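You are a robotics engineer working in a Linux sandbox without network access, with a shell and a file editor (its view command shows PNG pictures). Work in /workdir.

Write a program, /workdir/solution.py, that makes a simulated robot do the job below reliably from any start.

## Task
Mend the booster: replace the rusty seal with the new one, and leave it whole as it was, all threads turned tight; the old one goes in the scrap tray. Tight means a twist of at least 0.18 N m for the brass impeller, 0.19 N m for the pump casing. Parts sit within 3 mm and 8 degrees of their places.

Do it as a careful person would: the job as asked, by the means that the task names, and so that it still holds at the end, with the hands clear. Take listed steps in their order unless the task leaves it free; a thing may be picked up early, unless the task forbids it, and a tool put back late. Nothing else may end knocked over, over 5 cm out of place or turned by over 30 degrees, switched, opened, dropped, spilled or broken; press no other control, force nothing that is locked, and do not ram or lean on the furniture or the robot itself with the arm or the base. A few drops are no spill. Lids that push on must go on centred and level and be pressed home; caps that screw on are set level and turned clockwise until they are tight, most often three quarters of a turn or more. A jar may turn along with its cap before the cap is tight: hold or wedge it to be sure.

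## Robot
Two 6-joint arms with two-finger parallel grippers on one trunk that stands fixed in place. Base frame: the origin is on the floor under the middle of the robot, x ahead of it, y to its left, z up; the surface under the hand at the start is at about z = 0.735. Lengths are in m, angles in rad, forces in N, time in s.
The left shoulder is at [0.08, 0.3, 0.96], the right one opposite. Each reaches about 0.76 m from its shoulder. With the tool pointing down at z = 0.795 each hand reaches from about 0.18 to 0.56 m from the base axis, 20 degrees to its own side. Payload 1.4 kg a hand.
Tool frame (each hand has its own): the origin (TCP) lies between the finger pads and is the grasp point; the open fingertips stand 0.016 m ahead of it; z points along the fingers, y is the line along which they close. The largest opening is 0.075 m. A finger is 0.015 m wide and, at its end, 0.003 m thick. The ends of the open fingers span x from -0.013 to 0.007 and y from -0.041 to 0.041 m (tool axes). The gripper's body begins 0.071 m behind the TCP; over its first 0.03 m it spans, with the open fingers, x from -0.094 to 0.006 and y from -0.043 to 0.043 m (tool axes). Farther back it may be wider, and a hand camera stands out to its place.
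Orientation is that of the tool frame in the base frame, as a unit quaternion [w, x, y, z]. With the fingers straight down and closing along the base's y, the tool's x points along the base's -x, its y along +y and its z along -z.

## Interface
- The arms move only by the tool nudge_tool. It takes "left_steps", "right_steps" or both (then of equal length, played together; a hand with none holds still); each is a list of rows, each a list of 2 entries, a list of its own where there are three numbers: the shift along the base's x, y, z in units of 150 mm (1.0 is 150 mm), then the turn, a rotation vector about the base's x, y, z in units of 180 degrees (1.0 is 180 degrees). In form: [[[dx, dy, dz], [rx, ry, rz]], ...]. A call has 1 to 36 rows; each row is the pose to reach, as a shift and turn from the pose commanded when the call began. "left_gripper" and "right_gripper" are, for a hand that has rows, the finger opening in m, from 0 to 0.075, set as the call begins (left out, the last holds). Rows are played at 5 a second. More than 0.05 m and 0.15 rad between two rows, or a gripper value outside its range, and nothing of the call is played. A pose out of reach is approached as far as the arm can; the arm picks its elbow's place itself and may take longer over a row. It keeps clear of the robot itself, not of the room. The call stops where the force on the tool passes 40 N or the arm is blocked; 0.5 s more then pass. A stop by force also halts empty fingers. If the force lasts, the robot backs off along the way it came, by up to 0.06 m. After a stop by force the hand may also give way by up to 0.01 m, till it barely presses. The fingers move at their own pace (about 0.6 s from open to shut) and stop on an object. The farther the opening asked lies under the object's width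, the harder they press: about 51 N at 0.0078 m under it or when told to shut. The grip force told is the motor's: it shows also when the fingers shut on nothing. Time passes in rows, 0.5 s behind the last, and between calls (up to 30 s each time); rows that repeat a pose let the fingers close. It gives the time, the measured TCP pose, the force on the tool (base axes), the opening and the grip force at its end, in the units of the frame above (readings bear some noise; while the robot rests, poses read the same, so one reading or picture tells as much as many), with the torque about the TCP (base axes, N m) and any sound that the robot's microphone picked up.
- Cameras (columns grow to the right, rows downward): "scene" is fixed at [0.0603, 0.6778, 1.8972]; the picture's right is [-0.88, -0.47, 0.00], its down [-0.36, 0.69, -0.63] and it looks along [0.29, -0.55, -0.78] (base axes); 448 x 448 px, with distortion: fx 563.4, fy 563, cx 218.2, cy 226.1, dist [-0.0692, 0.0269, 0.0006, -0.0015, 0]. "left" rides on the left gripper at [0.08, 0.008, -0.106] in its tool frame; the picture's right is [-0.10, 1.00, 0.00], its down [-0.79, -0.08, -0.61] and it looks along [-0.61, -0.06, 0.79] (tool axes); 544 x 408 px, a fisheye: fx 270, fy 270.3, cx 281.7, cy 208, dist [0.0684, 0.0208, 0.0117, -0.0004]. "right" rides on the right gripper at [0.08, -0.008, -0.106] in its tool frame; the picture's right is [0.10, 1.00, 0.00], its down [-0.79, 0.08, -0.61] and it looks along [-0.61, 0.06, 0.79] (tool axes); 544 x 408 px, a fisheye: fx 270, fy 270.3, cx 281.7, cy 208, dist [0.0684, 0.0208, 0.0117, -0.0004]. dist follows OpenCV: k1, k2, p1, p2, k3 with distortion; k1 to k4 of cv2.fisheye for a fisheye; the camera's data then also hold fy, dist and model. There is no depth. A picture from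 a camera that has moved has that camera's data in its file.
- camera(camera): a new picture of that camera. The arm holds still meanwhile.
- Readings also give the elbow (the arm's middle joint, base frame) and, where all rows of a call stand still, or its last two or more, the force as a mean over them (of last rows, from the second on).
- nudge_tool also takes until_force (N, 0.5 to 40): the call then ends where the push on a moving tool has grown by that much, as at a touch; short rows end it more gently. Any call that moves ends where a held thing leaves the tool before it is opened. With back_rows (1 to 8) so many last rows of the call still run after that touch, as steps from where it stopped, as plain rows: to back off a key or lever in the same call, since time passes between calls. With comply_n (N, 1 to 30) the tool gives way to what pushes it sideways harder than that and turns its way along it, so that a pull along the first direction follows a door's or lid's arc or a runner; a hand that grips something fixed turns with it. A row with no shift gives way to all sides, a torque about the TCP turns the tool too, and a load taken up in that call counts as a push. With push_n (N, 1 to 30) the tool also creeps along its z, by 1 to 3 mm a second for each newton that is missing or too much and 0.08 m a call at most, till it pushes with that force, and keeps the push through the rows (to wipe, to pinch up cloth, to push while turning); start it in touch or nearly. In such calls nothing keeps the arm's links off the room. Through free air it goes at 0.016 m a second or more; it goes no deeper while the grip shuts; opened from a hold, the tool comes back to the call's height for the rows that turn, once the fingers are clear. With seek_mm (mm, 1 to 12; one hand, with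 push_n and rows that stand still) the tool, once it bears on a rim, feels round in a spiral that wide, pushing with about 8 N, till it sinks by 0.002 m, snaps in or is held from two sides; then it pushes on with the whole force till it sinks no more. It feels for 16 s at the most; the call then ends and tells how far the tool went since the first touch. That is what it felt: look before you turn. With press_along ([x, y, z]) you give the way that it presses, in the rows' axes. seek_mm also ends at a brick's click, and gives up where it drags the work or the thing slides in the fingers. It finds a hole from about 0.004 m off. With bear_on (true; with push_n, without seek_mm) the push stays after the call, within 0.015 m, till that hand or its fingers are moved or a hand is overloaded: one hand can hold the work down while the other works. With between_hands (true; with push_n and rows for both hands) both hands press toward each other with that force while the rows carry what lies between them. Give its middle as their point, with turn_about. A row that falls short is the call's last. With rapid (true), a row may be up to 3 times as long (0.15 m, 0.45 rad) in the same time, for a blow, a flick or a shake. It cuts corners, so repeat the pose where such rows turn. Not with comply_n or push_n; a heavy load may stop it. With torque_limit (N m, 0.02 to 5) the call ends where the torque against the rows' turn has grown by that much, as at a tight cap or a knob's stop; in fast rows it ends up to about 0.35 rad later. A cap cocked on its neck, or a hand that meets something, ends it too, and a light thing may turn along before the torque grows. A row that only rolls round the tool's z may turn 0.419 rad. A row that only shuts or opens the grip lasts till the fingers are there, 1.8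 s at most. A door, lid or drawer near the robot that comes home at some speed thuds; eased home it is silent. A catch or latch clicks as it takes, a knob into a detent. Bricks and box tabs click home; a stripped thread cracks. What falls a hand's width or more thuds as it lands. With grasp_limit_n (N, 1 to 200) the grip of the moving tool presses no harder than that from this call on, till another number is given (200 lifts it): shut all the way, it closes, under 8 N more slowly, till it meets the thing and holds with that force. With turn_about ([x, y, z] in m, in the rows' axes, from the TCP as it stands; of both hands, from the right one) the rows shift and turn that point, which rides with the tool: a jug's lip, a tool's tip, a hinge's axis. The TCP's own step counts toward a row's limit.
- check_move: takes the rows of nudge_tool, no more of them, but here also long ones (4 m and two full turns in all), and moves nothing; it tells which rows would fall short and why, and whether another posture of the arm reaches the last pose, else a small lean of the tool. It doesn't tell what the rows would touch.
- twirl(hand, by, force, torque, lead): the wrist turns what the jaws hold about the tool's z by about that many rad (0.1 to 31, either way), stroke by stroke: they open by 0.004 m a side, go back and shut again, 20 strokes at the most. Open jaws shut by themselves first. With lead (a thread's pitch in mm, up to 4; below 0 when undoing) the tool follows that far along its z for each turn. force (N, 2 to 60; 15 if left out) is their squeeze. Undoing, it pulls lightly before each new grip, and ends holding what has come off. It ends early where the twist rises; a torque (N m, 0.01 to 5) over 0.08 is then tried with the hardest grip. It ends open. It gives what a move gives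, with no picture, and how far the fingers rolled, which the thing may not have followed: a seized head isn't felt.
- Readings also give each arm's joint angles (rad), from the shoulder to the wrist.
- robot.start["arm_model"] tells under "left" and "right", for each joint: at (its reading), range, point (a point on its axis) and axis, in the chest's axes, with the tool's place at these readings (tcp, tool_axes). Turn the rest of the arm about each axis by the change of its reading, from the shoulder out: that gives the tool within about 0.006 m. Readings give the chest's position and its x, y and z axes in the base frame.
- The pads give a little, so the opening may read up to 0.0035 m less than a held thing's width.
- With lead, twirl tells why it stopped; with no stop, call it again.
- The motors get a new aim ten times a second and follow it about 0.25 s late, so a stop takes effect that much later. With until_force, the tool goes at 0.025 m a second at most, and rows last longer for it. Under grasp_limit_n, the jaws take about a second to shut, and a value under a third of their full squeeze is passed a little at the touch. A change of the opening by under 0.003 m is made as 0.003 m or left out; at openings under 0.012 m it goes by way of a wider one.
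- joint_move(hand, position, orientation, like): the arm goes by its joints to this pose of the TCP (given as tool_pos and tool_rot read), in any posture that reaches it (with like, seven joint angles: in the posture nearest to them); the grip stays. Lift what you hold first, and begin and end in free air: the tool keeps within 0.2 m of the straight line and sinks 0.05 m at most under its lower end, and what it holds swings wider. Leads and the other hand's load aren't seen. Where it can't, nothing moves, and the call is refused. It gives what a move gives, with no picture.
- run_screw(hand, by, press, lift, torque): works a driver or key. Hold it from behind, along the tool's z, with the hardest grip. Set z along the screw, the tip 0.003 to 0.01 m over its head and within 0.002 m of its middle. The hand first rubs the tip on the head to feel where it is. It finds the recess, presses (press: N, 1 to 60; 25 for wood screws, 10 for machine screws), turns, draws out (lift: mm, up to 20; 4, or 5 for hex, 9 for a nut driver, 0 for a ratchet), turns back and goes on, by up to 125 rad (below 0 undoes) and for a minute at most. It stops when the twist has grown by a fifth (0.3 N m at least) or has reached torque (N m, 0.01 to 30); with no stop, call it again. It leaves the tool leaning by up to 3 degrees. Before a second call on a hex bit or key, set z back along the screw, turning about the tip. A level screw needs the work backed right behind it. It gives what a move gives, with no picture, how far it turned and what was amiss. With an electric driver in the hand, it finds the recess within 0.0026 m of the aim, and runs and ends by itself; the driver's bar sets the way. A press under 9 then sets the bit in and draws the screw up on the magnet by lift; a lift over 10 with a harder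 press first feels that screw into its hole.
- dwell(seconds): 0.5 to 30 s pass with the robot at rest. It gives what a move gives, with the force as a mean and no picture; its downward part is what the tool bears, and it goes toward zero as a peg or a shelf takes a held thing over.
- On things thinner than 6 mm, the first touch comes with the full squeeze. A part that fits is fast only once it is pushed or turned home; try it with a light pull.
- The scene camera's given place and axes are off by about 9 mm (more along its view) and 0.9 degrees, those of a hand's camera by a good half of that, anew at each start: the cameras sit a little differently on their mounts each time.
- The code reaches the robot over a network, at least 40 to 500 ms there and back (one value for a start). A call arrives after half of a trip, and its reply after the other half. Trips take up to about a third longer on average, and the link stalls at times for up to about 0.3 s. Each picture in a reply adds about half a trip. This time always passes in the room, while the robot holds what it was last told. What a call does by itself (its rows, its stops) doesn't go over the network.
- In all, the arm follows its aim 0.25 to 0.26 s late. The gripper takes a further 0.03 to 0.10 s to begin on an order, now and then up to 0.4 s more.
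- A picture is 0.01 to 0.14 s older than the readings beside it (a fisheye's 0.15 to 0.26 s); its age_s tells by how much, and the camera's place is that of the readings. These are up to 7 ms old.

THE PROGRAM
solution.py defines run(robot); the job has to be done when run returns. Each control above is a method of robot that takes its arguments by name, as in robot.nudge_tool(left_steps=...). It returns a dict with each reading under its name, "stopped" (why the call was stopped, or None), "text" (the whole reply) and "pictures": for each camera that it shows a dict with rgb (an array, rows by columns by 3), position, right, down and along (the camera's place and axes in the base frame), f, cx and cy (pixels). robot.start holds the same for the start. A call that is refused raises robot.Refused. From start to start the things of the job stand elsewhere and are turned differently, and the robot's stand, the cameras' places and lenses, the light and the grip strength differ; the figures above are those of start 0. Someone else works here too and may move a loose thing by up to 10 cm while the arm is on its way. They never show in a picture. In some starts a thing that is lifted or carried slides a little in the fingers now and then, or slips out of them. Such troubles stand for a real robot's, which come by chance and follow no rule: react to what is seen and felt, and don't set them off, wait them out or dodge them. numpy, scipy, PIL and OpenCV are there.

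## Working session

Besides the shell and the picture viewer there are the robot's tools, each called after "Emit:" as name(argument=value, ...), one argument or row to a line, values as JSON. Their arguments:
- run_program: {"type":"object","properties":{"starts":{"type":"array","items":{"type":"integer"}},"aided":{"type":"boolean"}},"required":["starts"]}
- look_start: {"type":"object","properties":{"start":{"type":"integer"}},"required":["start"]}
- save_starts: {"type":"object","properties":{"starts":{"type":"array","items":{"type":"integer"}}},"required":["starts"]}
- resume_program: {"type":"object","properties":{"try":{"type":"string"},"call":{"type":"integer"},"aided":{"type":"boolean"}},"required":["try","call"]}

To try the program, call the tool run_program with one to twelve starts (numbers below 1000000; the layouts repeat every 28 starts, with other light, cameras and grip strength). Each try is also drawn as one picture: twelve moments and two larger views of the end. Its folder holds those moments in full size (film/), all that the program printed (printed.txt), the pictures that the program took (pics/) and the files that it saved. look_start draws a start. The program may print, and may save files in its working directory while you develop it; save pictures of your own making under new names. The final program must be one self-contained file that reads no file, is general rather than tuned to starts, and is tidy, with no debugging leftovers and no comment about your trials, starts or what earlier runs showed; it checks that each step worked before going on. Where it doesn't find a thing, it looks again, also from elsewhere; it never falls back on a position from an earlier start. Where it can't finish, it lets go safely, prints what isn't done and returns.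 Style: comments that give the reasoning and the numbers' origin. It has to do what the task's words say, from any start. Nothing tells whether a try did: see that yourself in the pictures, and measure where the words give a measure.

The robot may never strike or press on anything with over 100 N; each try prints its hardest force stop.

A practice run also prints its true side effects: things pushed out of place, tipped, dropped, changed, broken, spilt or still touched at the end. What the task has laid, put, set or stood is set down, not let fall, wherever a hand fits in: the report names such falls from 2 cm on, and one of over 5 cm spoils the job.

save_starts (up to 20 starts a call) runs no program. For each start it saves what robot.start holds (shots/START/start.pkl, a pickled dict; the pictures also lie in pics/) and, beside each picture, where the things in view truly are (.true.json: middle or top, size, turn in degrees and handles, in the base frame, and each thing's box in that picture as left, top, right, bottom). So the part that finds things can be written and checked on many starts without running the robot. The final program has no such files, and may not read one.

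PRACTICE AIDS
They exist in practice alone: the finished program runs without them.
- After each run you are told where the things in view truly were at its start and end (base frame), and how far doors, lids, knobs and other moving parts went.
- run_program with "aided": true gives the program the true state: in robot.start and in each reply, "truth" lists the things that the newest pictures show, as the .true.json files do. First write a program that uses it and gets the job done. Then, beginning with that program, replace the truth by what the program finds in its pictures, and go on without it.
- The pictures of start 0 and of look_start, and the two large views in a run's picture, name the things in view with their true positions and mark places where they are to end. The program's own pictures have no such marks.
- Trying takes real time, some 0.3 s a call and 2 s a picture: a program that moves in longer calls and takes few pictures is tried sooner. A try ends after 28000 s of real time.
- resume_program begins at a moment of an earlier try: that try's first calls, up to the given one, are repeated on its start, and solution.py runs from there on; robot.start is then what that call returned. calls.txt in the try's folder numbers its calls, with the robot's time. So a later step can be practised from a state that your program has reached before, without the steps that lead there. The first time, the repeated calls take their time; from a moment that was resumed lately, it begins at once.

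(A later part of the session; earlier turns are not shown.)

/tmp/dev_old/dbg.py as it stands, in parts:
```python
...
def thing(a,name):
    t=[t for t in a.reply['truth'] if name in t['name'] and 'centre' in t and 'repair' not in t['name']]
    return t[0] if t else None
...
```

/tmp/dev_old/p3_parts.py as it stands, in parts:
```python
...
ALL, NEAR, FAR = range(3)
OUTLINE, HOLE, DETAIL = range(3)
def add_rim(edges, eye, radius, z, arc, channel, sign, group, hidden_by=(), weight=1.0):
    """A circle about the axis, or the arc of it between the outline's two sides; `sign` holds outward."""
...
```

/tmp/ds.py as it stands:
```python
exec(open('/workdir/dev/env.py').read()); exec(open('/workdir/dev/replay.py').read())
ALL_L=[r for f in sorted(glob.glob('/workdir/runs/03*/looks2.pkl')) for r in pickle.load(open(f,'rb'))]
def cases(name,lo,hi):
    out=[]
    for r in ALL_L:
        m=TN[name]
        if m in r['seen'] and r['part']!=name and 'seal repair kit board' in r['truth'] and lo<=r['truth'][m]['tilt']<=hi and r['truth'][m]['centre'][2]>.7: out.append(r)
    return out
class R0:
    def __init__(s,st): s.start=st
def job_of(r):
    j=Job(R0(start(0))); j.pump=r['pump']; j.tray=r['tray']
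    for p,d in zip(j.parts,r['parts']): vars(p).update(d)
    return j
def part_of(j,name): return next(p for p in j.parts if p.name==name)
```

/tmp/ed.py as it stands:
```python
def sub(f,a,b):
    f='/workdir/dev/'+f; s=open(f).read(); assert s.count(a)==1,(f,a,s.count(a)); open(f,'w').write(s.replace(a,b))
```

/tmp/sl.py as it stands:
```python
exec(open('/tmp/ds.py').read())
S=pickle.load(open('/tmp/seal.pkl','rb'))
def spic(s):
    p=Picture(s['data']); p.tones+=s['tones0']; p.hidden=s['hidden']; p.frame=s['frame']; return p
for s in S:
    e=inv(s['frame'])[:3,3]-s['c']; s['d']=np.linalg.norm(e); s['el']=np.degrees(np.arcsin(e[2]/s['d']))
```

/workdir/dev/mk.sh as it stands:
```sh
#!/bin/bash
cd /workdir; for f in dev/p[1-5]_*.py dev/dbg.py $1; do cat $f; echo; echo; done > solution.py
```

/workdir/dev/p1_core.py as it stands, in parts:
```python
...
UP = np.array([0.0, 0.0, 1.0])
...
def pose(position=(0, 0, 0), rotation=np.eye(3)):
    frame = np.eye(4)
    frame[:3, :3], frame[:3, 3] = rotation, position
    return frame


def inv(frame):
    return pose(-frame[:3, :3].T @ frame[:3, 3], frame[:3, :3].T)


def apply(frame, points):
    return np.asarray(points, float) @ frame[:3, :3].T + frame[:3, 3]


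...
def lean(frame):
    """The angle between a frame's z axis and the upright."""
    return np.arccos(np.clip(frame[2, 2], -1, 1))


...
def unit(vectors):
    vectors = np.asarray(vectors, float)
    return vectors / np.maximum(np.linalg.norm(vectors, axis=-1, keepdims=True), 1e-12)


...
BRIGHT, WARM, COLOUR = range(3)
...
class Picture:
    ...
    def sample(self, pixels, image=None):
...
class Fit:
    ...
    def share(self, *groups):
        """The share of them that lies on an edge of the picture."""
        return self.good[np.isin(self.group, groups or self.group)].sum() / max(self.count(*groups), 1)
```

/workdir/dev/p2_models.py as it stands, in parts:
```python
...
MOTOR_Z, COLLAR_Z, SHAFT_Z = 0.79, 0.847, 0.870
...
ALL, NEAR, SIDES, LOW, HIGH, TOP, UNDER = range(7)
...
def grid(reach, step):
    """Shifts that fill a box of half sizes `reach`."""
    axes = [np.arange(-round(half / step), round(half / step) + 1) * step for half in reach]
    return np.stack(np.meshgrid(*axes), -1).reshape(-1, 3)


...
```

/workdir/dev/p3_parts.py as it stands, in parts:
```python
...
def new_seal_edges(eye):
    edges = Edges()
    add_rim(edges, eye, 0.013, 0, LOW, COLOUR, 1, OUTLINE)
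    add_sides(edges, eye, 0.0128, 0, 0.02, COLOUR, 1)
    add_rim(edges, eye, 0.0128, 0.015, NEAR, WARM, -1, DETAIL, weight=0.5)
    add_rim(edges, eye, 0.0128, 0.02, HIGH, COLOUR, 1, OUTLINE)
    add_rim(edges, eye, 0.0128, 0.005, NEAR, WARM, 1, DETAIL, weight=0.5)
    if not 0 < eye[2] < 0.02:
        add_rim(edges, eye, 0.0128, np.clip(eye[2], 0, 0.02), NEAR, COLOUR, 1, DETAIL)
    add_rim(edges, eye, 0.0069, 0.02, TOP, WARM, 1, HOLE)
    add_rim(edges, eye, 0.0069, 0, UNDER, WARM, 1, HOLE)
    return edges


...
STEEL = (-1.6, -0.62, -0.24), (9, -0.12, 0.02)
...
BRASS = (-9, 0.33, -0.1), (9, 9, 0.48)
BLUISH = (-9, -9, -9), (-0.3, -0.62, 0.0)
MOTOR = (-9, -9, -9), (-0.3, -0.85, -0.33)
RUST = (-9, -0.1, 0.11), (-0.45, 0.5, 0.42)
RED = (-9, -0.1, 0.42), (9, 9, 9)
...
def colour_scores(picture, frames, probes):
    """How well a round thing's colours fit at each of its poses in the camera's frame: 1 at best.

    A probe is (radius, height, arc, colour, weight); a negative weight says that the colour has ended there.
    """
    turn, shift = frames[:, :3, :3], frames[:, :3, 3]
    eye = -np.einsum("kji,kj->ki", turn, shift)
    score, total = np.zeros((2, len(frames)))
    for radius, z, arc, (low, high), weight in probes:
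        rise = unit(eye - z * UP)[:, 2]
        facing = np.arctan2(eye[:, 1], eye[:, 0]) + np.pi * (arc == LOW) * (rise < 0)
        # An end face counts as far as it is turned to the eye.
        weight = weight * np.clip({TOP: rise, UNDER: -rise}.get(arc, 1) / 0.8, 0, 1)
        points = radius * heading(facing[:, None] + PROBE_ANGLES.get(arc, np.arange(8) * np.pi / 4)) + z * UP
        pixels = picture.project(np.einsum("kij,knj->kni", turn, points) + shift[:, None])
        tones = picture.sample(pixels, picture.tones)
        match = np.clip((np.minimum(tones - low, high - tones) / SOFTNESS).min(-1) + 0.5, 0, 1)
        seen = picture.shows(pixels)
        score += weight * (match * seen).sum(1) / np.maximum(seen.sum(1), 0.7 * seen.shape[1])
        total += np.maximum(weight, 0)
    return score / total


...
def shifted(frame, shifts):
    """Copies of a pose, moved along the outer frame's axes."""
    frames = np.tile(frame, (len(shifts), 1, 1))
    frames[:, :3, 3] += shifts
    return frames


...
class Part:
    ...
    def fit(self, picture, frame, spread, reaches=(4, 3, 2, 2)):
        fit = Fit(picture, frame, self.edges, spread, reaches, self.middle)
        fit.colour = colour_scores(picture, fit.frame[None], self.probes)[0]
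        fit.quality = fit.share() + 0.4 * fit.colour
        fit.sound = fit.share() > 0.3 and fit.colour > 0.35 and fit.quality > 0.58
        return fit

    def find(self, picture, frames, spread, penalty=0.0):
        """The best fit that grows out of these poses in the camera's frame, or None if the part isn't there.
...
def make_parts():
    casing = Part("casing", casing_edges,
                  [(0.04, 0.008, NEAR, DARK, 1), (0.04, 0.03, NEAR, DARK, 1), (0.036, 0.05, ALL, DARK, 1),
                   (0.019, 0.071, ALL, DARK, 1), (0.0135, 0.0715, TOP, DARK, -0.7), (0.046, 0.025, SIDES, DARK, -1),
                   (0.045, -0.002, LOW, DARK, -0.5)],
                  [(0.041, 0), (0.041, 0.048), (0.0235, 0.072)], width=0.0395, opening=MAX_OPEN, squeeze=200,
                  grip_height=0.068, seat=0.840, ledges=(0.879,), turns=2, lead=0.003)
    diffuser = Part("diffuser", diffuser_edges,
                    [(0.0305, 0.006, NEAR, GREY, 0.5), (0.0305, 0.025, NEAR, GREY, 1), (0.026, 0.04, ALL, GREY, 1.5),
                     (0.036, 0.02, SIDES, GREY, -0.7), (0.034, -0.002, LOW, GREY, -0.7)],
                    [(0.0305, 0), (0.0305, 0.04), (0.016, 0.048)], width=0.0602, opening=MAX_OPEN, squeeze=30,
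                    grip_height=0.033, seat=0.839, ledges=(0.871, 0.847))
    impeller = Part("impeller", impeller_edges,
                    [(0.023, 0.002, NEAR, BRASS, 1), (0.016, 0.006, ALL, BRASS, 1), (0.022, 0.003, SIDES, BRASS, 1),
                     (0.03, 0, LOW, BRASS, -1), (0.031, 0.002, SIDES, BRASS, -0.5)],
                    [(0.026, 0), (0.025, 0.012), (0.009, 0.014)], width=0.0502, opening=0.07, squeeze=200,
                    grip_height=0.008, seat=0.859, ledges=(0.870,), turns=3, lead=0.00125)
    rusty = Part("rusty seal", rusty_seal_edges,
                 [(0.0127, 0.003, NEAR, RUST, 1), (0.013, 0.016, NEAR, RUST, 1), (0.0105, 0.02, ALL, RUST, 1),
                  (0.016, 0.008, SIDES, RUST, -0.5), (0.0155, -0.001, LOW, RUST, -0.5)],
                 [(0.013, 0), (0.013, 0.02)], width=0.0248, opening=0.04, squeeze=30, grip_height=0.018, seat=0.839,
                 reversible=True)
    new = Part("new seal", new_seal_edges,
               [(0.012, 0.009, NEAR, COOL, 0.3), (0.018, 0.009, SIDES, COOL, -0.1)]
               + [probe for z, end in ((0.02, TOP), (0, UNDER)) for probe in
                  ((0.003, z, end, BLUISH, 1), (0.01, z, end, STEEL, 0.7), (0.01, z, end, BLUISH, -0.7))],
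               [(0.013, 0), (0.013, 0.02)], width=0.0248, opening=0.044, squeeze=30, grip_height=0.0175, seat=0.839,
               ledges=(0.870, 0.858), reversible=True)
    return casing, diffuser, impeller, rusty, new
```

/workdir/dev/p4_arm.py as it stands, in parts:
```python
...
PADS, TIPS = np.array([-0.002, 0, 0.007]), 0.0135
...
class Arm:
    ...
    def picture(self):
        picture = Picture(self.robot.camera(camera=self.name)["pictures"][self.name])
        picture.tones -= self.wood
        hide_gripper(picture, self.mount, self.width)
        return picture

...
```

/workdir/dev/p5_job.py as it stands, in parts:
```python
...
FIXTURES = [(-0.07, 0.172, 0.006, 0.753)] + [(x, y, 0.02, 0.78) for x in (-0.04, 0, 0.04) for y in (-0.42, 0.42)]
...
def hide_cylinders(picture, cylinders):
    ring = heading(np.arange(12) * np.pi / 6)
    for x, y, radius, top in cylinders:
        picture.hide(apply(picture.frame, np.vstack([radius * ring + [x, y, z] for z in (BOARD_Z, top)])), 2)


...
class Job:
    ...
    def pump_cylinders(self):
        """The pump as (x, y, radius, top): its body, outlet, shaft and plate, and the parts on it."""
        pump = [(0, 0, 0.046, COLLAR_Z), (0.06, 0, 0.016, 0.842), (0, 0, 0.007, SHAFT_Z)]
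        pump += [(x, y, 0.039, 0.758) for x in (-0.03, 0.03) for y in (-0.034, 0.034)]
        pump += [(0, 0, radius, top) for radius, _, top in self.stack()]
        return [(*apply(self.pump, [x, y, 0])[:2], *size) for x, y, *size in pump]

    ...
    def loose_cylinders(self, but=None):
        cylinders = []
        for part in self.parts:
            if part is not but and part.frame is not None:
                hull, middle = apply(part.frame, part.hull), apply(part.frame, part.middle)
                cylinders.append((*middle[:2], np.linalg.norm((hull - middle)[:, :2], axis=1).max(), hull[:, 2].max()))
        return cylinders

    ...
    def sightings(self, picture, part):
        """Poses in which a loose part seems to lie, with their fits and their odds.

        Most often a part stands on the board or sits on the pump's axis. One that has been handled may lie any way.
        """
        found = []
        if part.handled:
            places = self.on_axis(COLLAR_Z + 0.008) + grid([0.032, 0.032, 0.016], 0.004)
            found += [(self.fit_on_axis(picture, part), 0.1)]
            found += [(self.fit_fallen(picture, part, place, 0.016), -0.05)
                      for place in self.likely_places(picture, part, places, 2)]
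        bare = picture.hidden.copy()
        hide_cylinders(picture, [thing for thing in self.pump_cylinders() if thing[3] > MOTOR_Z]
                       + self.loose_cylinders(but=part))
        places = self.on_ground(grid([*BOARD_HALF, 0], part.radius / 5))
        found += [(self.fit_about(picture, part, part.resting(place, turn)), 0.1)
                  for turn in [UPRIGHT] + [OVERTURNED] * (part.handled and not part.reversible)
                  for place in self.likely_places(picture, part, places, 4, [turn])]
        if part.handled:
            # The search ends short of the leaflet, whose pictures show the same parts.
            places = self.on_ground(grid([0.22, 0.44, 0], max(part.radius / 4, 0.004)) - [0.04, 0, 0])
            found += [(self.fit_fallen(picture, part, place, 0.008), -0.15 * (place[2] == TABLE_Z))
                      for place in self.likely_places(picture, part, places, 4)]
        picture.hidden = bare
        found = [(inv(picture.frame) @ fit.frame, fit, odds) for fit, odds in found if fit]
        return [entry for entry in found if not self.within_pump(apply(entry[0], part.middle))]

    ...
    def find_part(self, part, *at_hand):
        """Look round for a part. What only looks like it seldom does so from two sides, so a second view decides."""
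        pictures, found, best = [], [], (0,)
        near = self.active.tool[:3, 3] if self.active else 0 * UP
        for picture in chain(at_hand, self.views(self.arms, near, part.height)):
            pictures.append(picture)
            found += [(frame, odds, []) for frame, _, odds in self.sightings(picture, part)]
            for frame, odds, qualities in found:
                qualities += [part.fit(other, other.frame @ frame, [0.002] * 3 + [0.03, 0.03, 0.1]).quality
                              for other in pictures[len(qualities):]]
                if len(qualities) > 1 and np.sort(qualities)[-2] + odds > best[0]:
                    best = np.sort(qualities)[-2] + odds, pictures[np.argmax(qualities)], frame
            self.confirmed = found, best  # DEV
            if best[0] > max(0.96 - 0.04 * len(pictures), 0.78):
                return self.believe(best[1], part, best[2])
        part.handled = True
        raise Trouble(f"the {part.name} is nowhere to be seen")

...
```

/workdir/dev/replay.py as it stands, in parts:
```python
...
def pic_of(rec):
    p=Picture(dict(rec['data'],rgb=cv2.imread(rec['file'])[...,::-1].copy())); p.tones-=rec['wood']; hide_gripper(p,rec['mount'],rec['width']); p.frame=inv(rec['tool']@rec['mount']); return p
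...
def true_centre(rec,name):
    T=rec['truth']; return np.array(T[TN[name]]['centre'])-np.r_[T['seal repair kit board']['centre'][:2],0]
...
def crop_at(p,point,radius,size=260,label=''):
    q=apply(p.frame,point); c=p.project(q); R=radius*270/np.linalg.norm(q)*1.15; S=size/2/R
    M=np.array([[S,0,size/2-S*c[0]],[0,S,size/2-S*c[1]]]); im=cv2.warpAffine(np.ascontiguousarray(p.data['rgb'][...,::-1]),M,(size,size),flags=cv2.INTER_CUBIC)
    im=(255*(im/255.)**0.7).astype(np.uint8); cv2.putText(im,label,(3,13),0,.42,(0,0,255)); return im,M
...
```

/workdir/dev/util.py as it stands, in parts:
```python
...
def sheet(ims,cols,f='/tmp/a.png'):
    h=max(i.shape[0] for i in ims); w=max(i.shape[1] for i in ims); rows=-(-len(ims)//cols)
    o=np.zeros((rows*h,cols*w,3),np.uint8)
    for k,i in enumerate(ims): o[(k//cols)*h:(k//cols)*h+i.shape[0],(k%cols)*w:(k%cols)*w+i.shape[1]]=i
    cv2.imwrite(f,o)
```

```bash
cd /workdir; cat > /tmp/a.py <<'E'
exec(open('/tmp/sl.py').read())
L=sorted([s for s in S if s['onp']],key=lambda s:s['el'])[:30]
new=make_parts()[4]; ims=[]
for s in L:
    p=spic(s); ft=new.fit(p,p.frame@pose(s['c']-new.middle+[0,.001,0]),[.002]*3+[.03,.03,.1])
    ims.append(crop_at(p,s['c'],.026,130,f"{s['el']:.0f} {s['d']:.2f} {ft.share():.1f} {ft.colour:.1f}")[0])
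sheet(ims,10)
E
python /tmp/a.py; grep -h "on_pump new" runs/02[89]_*/log.txt runs/031*/log.txt | cut -c1-100
```

```text
 346  674.5     on_pump new seal sh 0.44 c 0.46 [1.1] err [1.9 -0.5 1.1] ttilt 0 tyaw 170.0
 291  634.1     on_pump new seal sh 0.46 c 0.46 [1.5] err [0.9 -1.3 1.5] ttilt 0 tyaw -83.0
 311  607.8     on_pump new seal sh 0.41 c 0.46 [0.3] err [0.0 0.0 0.3] ttilt 0 tyaw -4.0
 320  743.5     on_pump new seal  NONE
 296  674.6     on_pump new seal sh 0.47 c 0.46 [0.8] err [0.0 0.0 0.8] ttilt 0 tyaw -10.0
 295  558.9     on_pump new seal sh 0.41 c 0.45 [0.9] err [-1.0 0.0 0.9] ttilt 0 tyaw -55.0
 303  597.6     on_pump new seal  NONE
 315  581.0     on_pump new seal  NONE
 294  548.7     on_pump new seal  NONE
 301  575.3     on_pump new seal sh 0.40 c 0.46 [0.3] err [0.2 0.3 0.3] ttilt 0 tyaw 158.0
 293  561.1     on_pump new seal sh 0.40 c 0.46 [-0.1] err [0.0 0.0 -0.1] ttilt 0 tyaw -154.0
 358  691.1     on_pump new seal sh 0.39 c 0.47 [1.0] err [0.0 0.0 1.0] ttilt 0 tyaw -126.0
 306  583.8     on_pump new seal  NONE
 306  751.9     on_pump new seal sh 0.40 c 0.46 [1.7] err [0.0 0.0 1.7] ttilt 0 tyaw 43.0
 427  864.1     on_pump new seal  NONE
 422  806.3     on_pump new seal sh 0.40 c 0.46 [1.4] err [-0.9 0.7 1.4] ttilt 0 tyaw -23.0
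 843 1563.2     on_pump new seal sh 0.40 c 0.46 [1.4] err [0.0 0.0 1.4] ttilt 0 tyaw -139.0
 489 1089.7     on_pump new seal  NONE
 415  801.1     on_pump new seal  NONE
```

View /tmp/a.png

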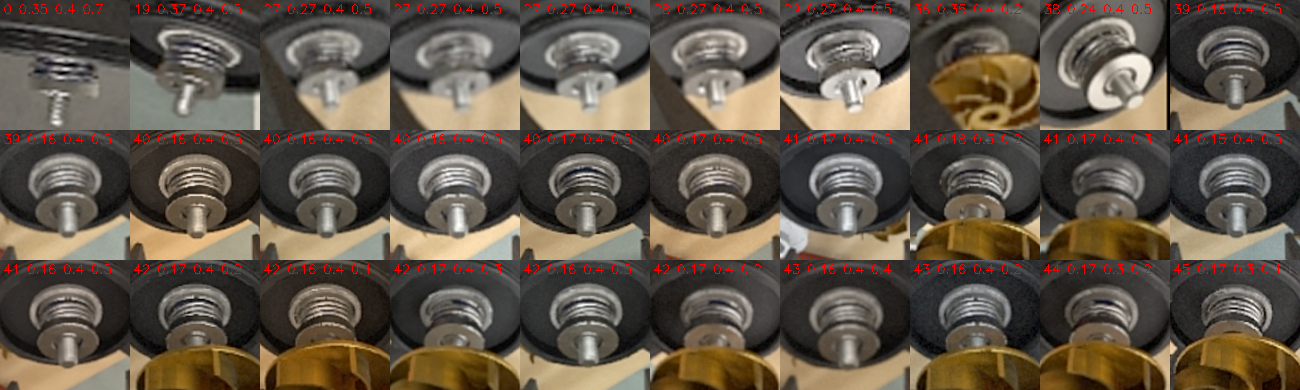

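```bash
cd /workdir; cat > /tmp/e5.py <<'E'
exec(open('/tmp/ed.py').read())
f='p3_parts.py'
sub(f,'''    add_rim(edges, eye, 0.0128, 0.015, NEAR, WARM, -1, DETAIL, weight=0.5)
''','')
sub(f,'''    add_rim(edges, eye, 0.0128, 0.005, NEAR, WARM, 1, DETAIL, weight=0.5)
''','')
sub(f,'''    add_rim(edges, eye, 0.0069, 0.02, TOP, WARM, 1, HOLE)
    add_rim(edges, eye, 0.0069, 0, UNDER, WARM, 1, HOLE)''','''    add_rim(edges, eye, 0.0067, 0.02, TOP, BRIGHT, 1, HOLE)
    add_rim(edges, eye, 0.0067, 0, UNDER, BRIGHT, 1, HOLE)''')
sub(f,'''    A probe is (radius, height, arc, colour, weight); a negative weight says that the colour has ended there.
''','''    A probe is (radius, height, arc, colour, weight); a negative weight says that the colour has ended there.
    DARKER is meant against the probe before it.
''')
sub(f,'''    for radius, z, arc, (low, high), weight in probes:
''','''    tones = None
    for radius, z, arc, colour, weight in probes:
''')
sub(f,'''        tones = picture.sample(pixels, picture.tones)
''','''        tones = picture.sample(pixels, picture.tones) - (tones if colour is DARKER else 0)
        low, high = colour
''')
sub(f,'''BLUISH = (-9, -9, -9), (-0.3, -0.62, 0.0)
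''','''BLUISH = (-9, -9, -9), (-0.3, -0.62, 0.0)
DARKER = (-9, -9, -9), (-0.4, 0.3, 0.2)
''')
sub(f,'''                  ((0.003, z, end, BLUISH, 1), (0.01, z, end, STEEL, 0.7), (0.01, z, end, BLUISH, -0.7))],''','''                  ((0.01, z, end, BLUISH, -0.7), (0.01, z, end, STEEL, 0.7), (0.003, z, end, DARKER, 1))],''')
E
cp dev/p3_parts.py /tmp/p3_before.py; python /tmp/e5.py
cat > /tmp/a.py <<'E'
exec(open('/tmp/sl.py').read())
oldns=dict(globals()); exec(open('/tmp/p3_before.py').read(),oldns)
P=dict(old=oldns['make_parts']()[4],new=make_parts()[4])
rows=[]
for s in S:
    if s['tilt']>5: continue
    p=spic(s); row={}
    for k,part in P.items():
        F=p.frame@pose(s['c']-part.middle+[0,.001,0]); sp=[.002]*3+[.01,.01,.1]
        ft=part.find(p,shifted(F,grid([.003,.003,.0],.001)),sp) or part.fit(p,F,sp)
        row[k+'_sh'],row[k+'_c'],row[k+'_q']=ft.share(),ft.colour,ft.quality
        G=inv(p.frame)@ft.frame; e=apply(G,part.middle)-s['c']; ray=unit((s['c']-inv(p.frame)[:3,3])*[1,1,0]); row[k+'_far']=e@ray*1000; row[k+'_side']=e@np.cross(UP,ray)*1000; row[k+'_z']=e[2]*1000
    if max(row['old_sh'],row['new_sh'])>.36: rows.append((s,row))
def show(name,sel):
    R=[r for s,r in rows if sel(s)]
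    for v in P: print(f'{name:9s} {len(R):3d} {v}',' '.join(f'{k[4:]} '+'/'.join(f'{x:.2f}' for x in np.percentile([r[k] for r in R],(10,50,90))) for k in R[0] if k[:3]==v))
fr=lambda s:not s['held'] and not s['onp']
show('steep',lambda s:fr(s) and s['el']>=63); show('mid far',lambda s:fr(s) and 50<=s['el']<63 and s['d']>.28); show('mid near',lambda s:fr(s) and 50<=s['el']<63 and s['d']<=.28)
show('low far',lambda s:fr(s) and s['el']<50 and s['d']>.28); show('low near',lambda s:fr(s) and s['el']<50 and s['d']<=.28); show('held',lambda s:s['held']); show('pump',lambda s:s['onp'])
E
python /tmp/a.py; cat /tmp/reg.py
```

```text
steep      39 old sh 0.45/0.50/0.52 c 0.40/0.46/0.50 q 0.64/0.68/0.72 far -1.27/-0.60/0.47 side 0.10/0.32/1.14 z -1.93/-0.48/2.66
steep      39 new sh 0.82/0.87/0.90 c 0.80/0.90/0.97 q 1.13/1.23/1.27 far -1.51/-0.77/0.25 side 0.09/0.33/1.14 z -1.55/0.06/2.42
mid far    20 old sh 0.52/0.54/0.60 c 0.43/0.65/0.79 q 0.69/0.80/0.91 far -0.91/0.19/1.43 side -0.28/0.19/0.94 z -1.93/-0.54/1.90
mid far    20 new sh 0.76/0.91/0.93 c 0.87/0.91/0.92 q 1.12/1.26/1.29 far -0.98/0.25/2.22 side -0.26/0.16/1.05 z -2.59/-0.77/1.26
mid near   16 old sh 0.47/0.51/0.58 c 0.73/0.83/0.89 q 0.76/0.85/0.91 far -4.53/-1.52/-0.26 side 0.18/1.15/1.96 z -0.10/1.38/3.12
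mid near   16 new sh 0.71/0.77/0.83 c 0.91/0.94/0.96 q 1.07/1.14/1.20 far -4.00/-1.23/0.24 side 0.11/1.19/1.91 z -1.16/0.80/2.15
low far    34 old sh 0.39/0.59/0.72 c 0.40/0.56/0.74 q 0.57/0.81/0.98 far 0.42/1.46/2.57 side -0.21/0.43/1.01 z -1.84/-0.55/0.45
low far    34 new sh 0.71/0.92/0.95 c 0.88/0.91/0.94 q 1.07/1.29/1.32 far 0.55/2.20/2.89 side -0.11/0.42/1.08 z -1.88/-1.21/0.33
low near   24 old sh 0.53/0.63/0.71 c 0.71/0.83/0.91 q 0.79/0.99/1.02 far -4.99/-1.43/0.24 side -0.31/0.53/3.00 z -0.48/0.46/2.06
low near   24 new sh 0.63/0.70/0.81 c 0.75/0.88/0.96 q 0.95/1.06/1.16 far -4.54/-1.42/1.06 side -0.31/0.53/3.02 z -0.61/0.33/1.96
held       34 old sh 0.55/0.63/0.69 c 0.89/0.95/0.97 q 0.93/1.00/1.08 far -0.21/0.54/2.01 side -0.58/-0.16/1.22 z -0.32/0.14/0.61
held       34 new sh 0.69/0.74/0.80 c 0.90/0.96/1.00 q 1.06/1.12/1.19 far -0.19/0.54/1.75 side -0.59/-0.05/1.11 z -0.27/0.29/0.69
pump       31 old sh 0.35/0.39/0.42 c 0.15/0.46/0.49 q 0.42/0.57/0.61 far -3.19/-1.67/0.98 side -0.59/0.08/0.85 z -0.43/1.52/2.49
pump       31 new sh 0.49/0.62/0.70 c 0.16/0.46/0.59 q 0.57/0.81/0.97 far -3.28/-1.78/0.72 side -0.59/0.09/0.91 z -0.53/1.55/2.45
# regression of load fits and standing fits on recorded looks
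exec(open('/workdir/dev/env.py').read()); exec(open('/workdir/dev/replay.py').read())
import collections
P={p.name:p for p in make_parts()}; D=collections.defaultdict(list)
for r in looks('02[34]_*'):
    if not r['part'] or r['strained'] or TN[r['part']] not in r['truth']: continue
    part=P[r['part']]; p=pic_of(r); f=part.fit(p,inv(r['mount'])@r['hold'],[0.003,0.0007,0.003,0.01,0.02*(part.height/part.radius)**2,0.02])
    h=r['mount']@f.frame; D[part.name].append(np.r_[f.share(),f.colour,f.sound,1000*rot(-UP*yaw_of(r['tool']))@(apply(r['tool']@h,part.middle)-true_centre(r,part.name)),1000*rot(-UP*yaw_of(r['tool']))@(apply(r['tool']@r['hold'],part.middle)-true_centre(r,part.name))])
for k,v in D.items(): v=np.array(v); print(k,len(v),'share',np.percentile(v[:,0],[0,5,50]).round(2),'col',np.percentile(v[:,1],[0,5,50]).round(2),'sound',v[:,2].mean().round(2),'err',np.median(v[:,3:6],0).round(1),v[:,3:6].std(0).round(1),'old',np.median(v[:,6:],0).round(1),v[:,6:].std(0).round(1))
```

```bash
cd /workdir; cat > /tmp/a.py <<'E'
exec(open('/tmp/ds.py').read())
name='new seal'
def ev(r,hide):
    p=pic_of(r); j=job_of(r); part=part_of(j,name); c=true_centre(r,name); part.handled=True; part.frame=None; part.on_pump=False
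    if hide: hide_cylinders(p,[(*c[:2],.02,.77)])
    F=j.sightings(p,part)
    return ' '.join(f"{'*' if np.linalg.norm(apply(G,part.middle)-c)<.012 else ''}{(apply(G,part.middle)*1000).round().astype(int).tolist()}L{np.degrees(lean(G)):.0f} {f.quality+o:.2f}".replace(', ',',') for G,f,o in sorted(F,key=lambda e:-e[1].quality-e[2])[:3])
print('lying')
L=[r for r in cases(name,20,160) if not r['part']]
for r in L[::2]: print(r['folder'][-7:],r['k'],r['truth'][name]['tilt'],ev(r,False))
print('ghosts')
L=[r for r in ALL_L if not r['part'] and name in r['truth'] and not any(p['on_pump'] for p in r['parts'])]
for r in L[::max(1,len(L)//24)]: print(r['folder'][-7:],r['k'],ev(r,True))
E
time python /tmp/a.py
```

```text
lying
start11 488 90 [-52,-36,780]L124 1.05 [20,59,777]L83 0.89 [-212,-110,738]L111 0.79
start11 493 90 [-50,-19,762]L83 1.06 [-51,-52,776]L83 0.95 [182,106,742]L50 0.78
start11 498 90 [-173,190,768]L92 0.96 [-3,10,856]L85 0.86 [0,4,850]L92 0.84
start11 504 90 *[-81,32,753]L91 1.11 [-51,71,775]L96 1.05 [175,146,751]L129 0.95
start11 509 90 [-50,-40,778]L116 0.91 [184,227,743]L133 0.76 [-10,16,883]L70 0.74
start11 513 90 [1,3,848]L86 0.86 [-153,-456,753]L155 0.76 *[-81,34,756]L0 0.74
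start11 518 90 [-11,-59,763]L74 1.14 [-36,-58,757]L76 0.91 [14,-3,846]L83 0.81
start11 524 90 [-67,-40,778]L118 0.84 [-69,-9,885]L158 0.80 [27,-14,850]L130 0.78
start11 529 90 [-11,-58,759]L105 1.11 [-53,-38,760]L116 1.03 [-11,-16,871]L84 0.95
start11 534 90 [34,50,771]L50 1.01 [-32,58,758]L109 0.97 [-4,63,772]L109 0.97
start11 540 90 [-14,14,867]L100 0.85 [-153,-452,755]L156 0.77 [183,58,743]L45 0.62
start11 546 90 *[-81,31,752]L90 1.17 [-47,61,758]L51 0.99 [175,150,750]L129 0.98
start11 551 90 [174,34,869]L10 0.89 [168,-132,759]L0 0.82 [194,-182,751]L11 0.82
ghosts
_start4 287 [57,-186,756]L0 1.15 [33,-5,858]L64 0.68 [181,-402,743]L49 0.62
_start4 307 [64,451,752]L21 1.04 [9,-25,865]L25 0.99 [8,-19,862]L155 0.96
_start5 250 [-51,-13,759]L83 1.03 [-51,-39,759]L83 0.91 [-43,-5,880]L94 0.66
_start5 287 [-31,-463,752]L89 0.95 [-28,-446,759]L0 0.86 [29,-448,759]L0 0.76
_start0 240 [0,-58,759]L74 0.97 [-77,448,754]L157 0.93 [40,-49,770]L59 0.91
_start0 268 [-25,450,758]L0 1.01 [-10,-61,764]L73 0.99 [-56,-63,773]L72 0.98
_start0 324 [-51,-20,776]L97 1.14 [-52,69,775]L83 1.04 [-11,29,870]L52 0.85
_start0 352 [4,17,898]L144 1.04 [-43,61,768]L72 0.95 [-174,181,743]L98 0.86
_start0 377 [23,64,777]L44 0.99 [-17,62,768]L112 0.98 [-32,59,760]L68 0.94
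_start1 370 [-52,-40,779]L61 1.08 [4,57,770]L86 0.94 [-29,15,894]L122 0.82
start10 368 [33,-446,759]L0 0.91 [-20,-449,758]L0 0.86 [163,171,760]L147 0.85
start10 422 [161,82,754]L14 1.03 [142,87,762]L16 0.85 [158,17,765]L33 0.83
start10 452 [35,57,764]L0 0.88 [-154,-455,753]L155 0.78 [183,85,742]L46 0.77
start10 471 [170,-27,756]L45 0.95 [16,1,852]L145 0.89 [31,-65,778]L55 0.88
start10 488 [-53,-16,778]L86 1.23 [-51,57,757]L95 1.02 [-7,26,867]L112 0.91
start10 503 [171,-28,755]L45 1.00 [31,-66,774]L113 0.93 [-17,-10,869]L84 0.86
start10 520 [39,37,770]L122 1.14 [-53,-42,767]L98 0.99 [29,-448,757]L0 0.81
start10 536 [1,58,757]L71 1.00 [-34,58,759]L109 0.99 [-46,17,882]L121 0.96
start10 553 [-52,-64,775]L96 1.01 [47,-71,757]L0 0.69 [163,-447,755]L62 0.68
start10 568 [-51,-34,763]L85 1.21 [-50,75,775]L50 1.04 [29,-446,759]L0 0.90
start10 585 [-45,-63,780]L103 1.03 [-54,-55,759]L117 0.96 [-36,-20,883]L123 0.85
start11 364 [9,-58,767]L80 0.97 [-43,-54,762]L116 0.94 [49,-58,768]L101 0.85
start11 394 [6,59,761]L109 0.96 [13,59,762]L71 0.94 [-17,20,870]L66 0.86
start11 473 [3,71,777]L120 0.98 [-51,61,759]L59 0.94 [-13,71,777]L120 0.93
start11 501 [-53,-44,759]L116 1.06 [-35,-59,758]L76 0.91 [-20,-19,875]L54 0.85
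start11 518 [-11,-59,763]L74 1.14 [-36,-58,757]L76 0.91 [14,-3,846]L83 0.81
start11 537 [28,-70,780]L64 0.92 [-173,-141,741]L90 0.91 [7,0,853]L80 0.85
start11 584 [-89,440,754]L0 0.99 [-91,423,755]L0 0.97 [-93,409,756]L0 0.94
real	4m57.882s
user	4m56.975s
sys	0m4.392s
```

```bash
cd /workdir; cat > /tmp/e6.py <<'E'
exec(open('/tmp/ed.py').read())
f='p3_parts.py'
sub(f,'''    add_rim(edges, eye, 0.0128, 0.02, HIGH, COLOUR, 1, OUTLINE)
''','''    add_rim(edges, eye, 0.0128, 0.02, HIGH, COLOUR, 1, OUTLINE)
    # The blue bellows between its two flanges show from the side.
    if abs(unit(eye)[2]) < 0.58:
        add_rim(edges, eye, 0.0128, 0.015, NEAR, WARM, -1, DETAIL, weight=0.5)
        add_rim(edges, eye, 0.0128, 0.005, NEAR, WARM, 1, DETAIL, weight=0.5)
''')
sub(f,'''((0.01, z, end, BLUISH, -0.7), (0.01, z, end, STEEL, 0.7), (0.003, z, end, DARKER, 1))],''','''((0.01, z, end, BLUISH, -0.7), (0.01, z, end, RUST, -1), (0.01, z, end, STEEL, 0.7),
                   (0.003, z, end, DARKER, 1))],''')
sub('p5_job.py','''        hide_cylinders(picture, [thing for thing in self.pump_cylinders() if thing[3] > MOTOR_Z]
                       + self.loose_cylinders(but=part))''','''        hide_cylinders(picture, [thing for thing in self.pump_cylinders() if thing[3] > MOTOR_Z] + FIXTURES[1:]
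                       + self.loose_cylinders(but=part))''')
E
python /tmp/e6.py
cat > /tmp/seq.py <<'E'
exec(open('/tmp/ds.py').read())
import itertools
def sequences():
    """runs of consecutive search views"""
    out=[]
    for f,g in itertools.groupby(ALL_L,key=lambda r:r['folder']):
        cur=[]
        for r in g:
            wide=not r['part'] and apply(r['tool'],PADS)[2]>.945
            if wide and (not cur or r['k']-cur[-1]['k']<=4): cur.append(r)
            else:
                if len(cur)>=2: out.append(cur)
                cur=[r] if wide else []
    return out
def decide(seq,name,hide):
    j=job_of(seq[0]); part=part_of(j,name); part.handled=True; part.frame=None; part.on_pump=False; c=true_centre(seq[-1],name)
    pics=[]; found=[]; out=''
    for r in seq[:8]:
        p=pic_of(r)
        if hide and c[2]>.7: hide_cylinders(p,[(*c[:2],part.radius+.008,c[2]+part.radius)])
        pics.append(p); found+=[(F,o,[]) for F,_,o in j.sightings(p,part)]
        for F,o,q in found: q+=[part.fit(x,x.frame@F,[.002]*3+[.03,.03,.1]).quality for x in pics[len(q):]]
        if len(pics)>1:
            T=[(np.sort(q)[-2]+o,F) for F,o,q in found]; ok=lambda F:np.linalg.norm(apply(F,part.middle)-c)<.013
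            t=max([(s,np.degrees(lean(F))) for s,F in T if ok(F)],default=(0,0)); g=max([(s,k) for k,(s,F) in enumerate(T) if not ok(F)],default=(0,None))
            out+=f' {t[0]:.2f}L{t[1]:.0f}/{g[0]:.2f}'
    if g[1] is not None: F=T[g[1]][1]; out+=f'  ghost {(apply(F,part.middle)*1000).round().astype(int).tolist()} L{np.degrees(lean(F)):.0f} {np.round(np.sort(found[g[1]][2])[::-1],2)}'
    return out
E
cat > /tmp/a.py <<'E'
exec(open('/tmp/seq.py').read())
name='new seal'; Q=[s for s in sequences() if len(s)>=3 and not any(p['on_pump'] for p in s[0]['parts'][:3]) and not s[0]['parts'][4]['on_pump']]
Q=[s for s in Q if s[0]['truth'][name]['tilt']>5]+[s for s in Q if s[0]['truth'][name]['tilt']<=5][::2]
print(len(Q),[len(s) for s in Q])
for s in Q[int(sys.argv[1]):14:2]: print(s[0]['folder'][-7:],s[0]['k'],s[0]['truth'][name]['tilt'],decide(s,name,False),flush=True)
E
export OMP_NUM_THREADS=1 OPENBLAS_NUM_THREADS=1; python /tmp/a.py 0 > /tmp/o0 & python /tmp/a.py 1 > /tmp/o1; wait; cat /tmp/o0 /tmp/o1
```

```text
7 [6, 6, 8, 3, 3, 3, 6]
start11 490 90  0.00L0/0.62 0.00L0/0.68 0.74L0/0.68 0.75L0/0.76 0.83L90/0.76  ghost [0, 1, 848] L87 [0.87 0.81 0.69 0.68 0.68 0.5 ]
start11 527 90  0.64L0/0.64 0.64L0/0.65 0.77L0/0.66 0.77L0/0.67 0.77L0/0.76 0.78L0/0.76 0.96L90/0.80  ghost [11, -7, 845] L157 [0.89 0.85 0.82 0.53 0.5  0.46 0.44 0.33]
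_start0 371 0  1.26L0/0.69 1.28L0/0.70  ghost [-5, -7, 851] L17 [0.84 0.75 0.74]
start11 381 0  0.10L0/0.64 1.38L0/0.64 1.38L0/0.64 1.38L0/0.73 1.38L0/0.73  ghost [-49, -52, 759] L84 [0.76 0.73 0.64 0.54 0.54 0.5 ]
7 [6, 6, 8, 3, 3, 3, 6]
start11 509 90  0.00L0/0.70 0.69L0/0.70 0.73L0/0.76 0.75L0/0.76 0.84L90/0.77  ghost [-7, 25, 865] L100 [0.84 0.82 0.41 0.4  0.27 0.25]
_start0 322 0  1.28L0/0.73 1.31L0/0.74  ghost [14, 9, 848] L85 [0.85 0.79 0.65]
start10 292 0  1.36L0/0.65 1.36L0/0.65  ghost [36, -48, 764] L0 [0.58 0.55 0.23]
```

```bash
cd /workdir; python - <<'E'
exec(open('/tmp/ed.py').read())
sub('p5_job.py','max(0.96 - 0.04 * len(pictures), 0.78)','max(0.96 - 0.04 * len(pictures), 0.81)')
E
(echo "_EDGE=True"; cat dev/sab.py) > /tmp/edge.py; dev/mk.sh /tmp/edge.py; python -c "exec(open('/workdir/solution.py').read())"
```

```text
(no output)
```

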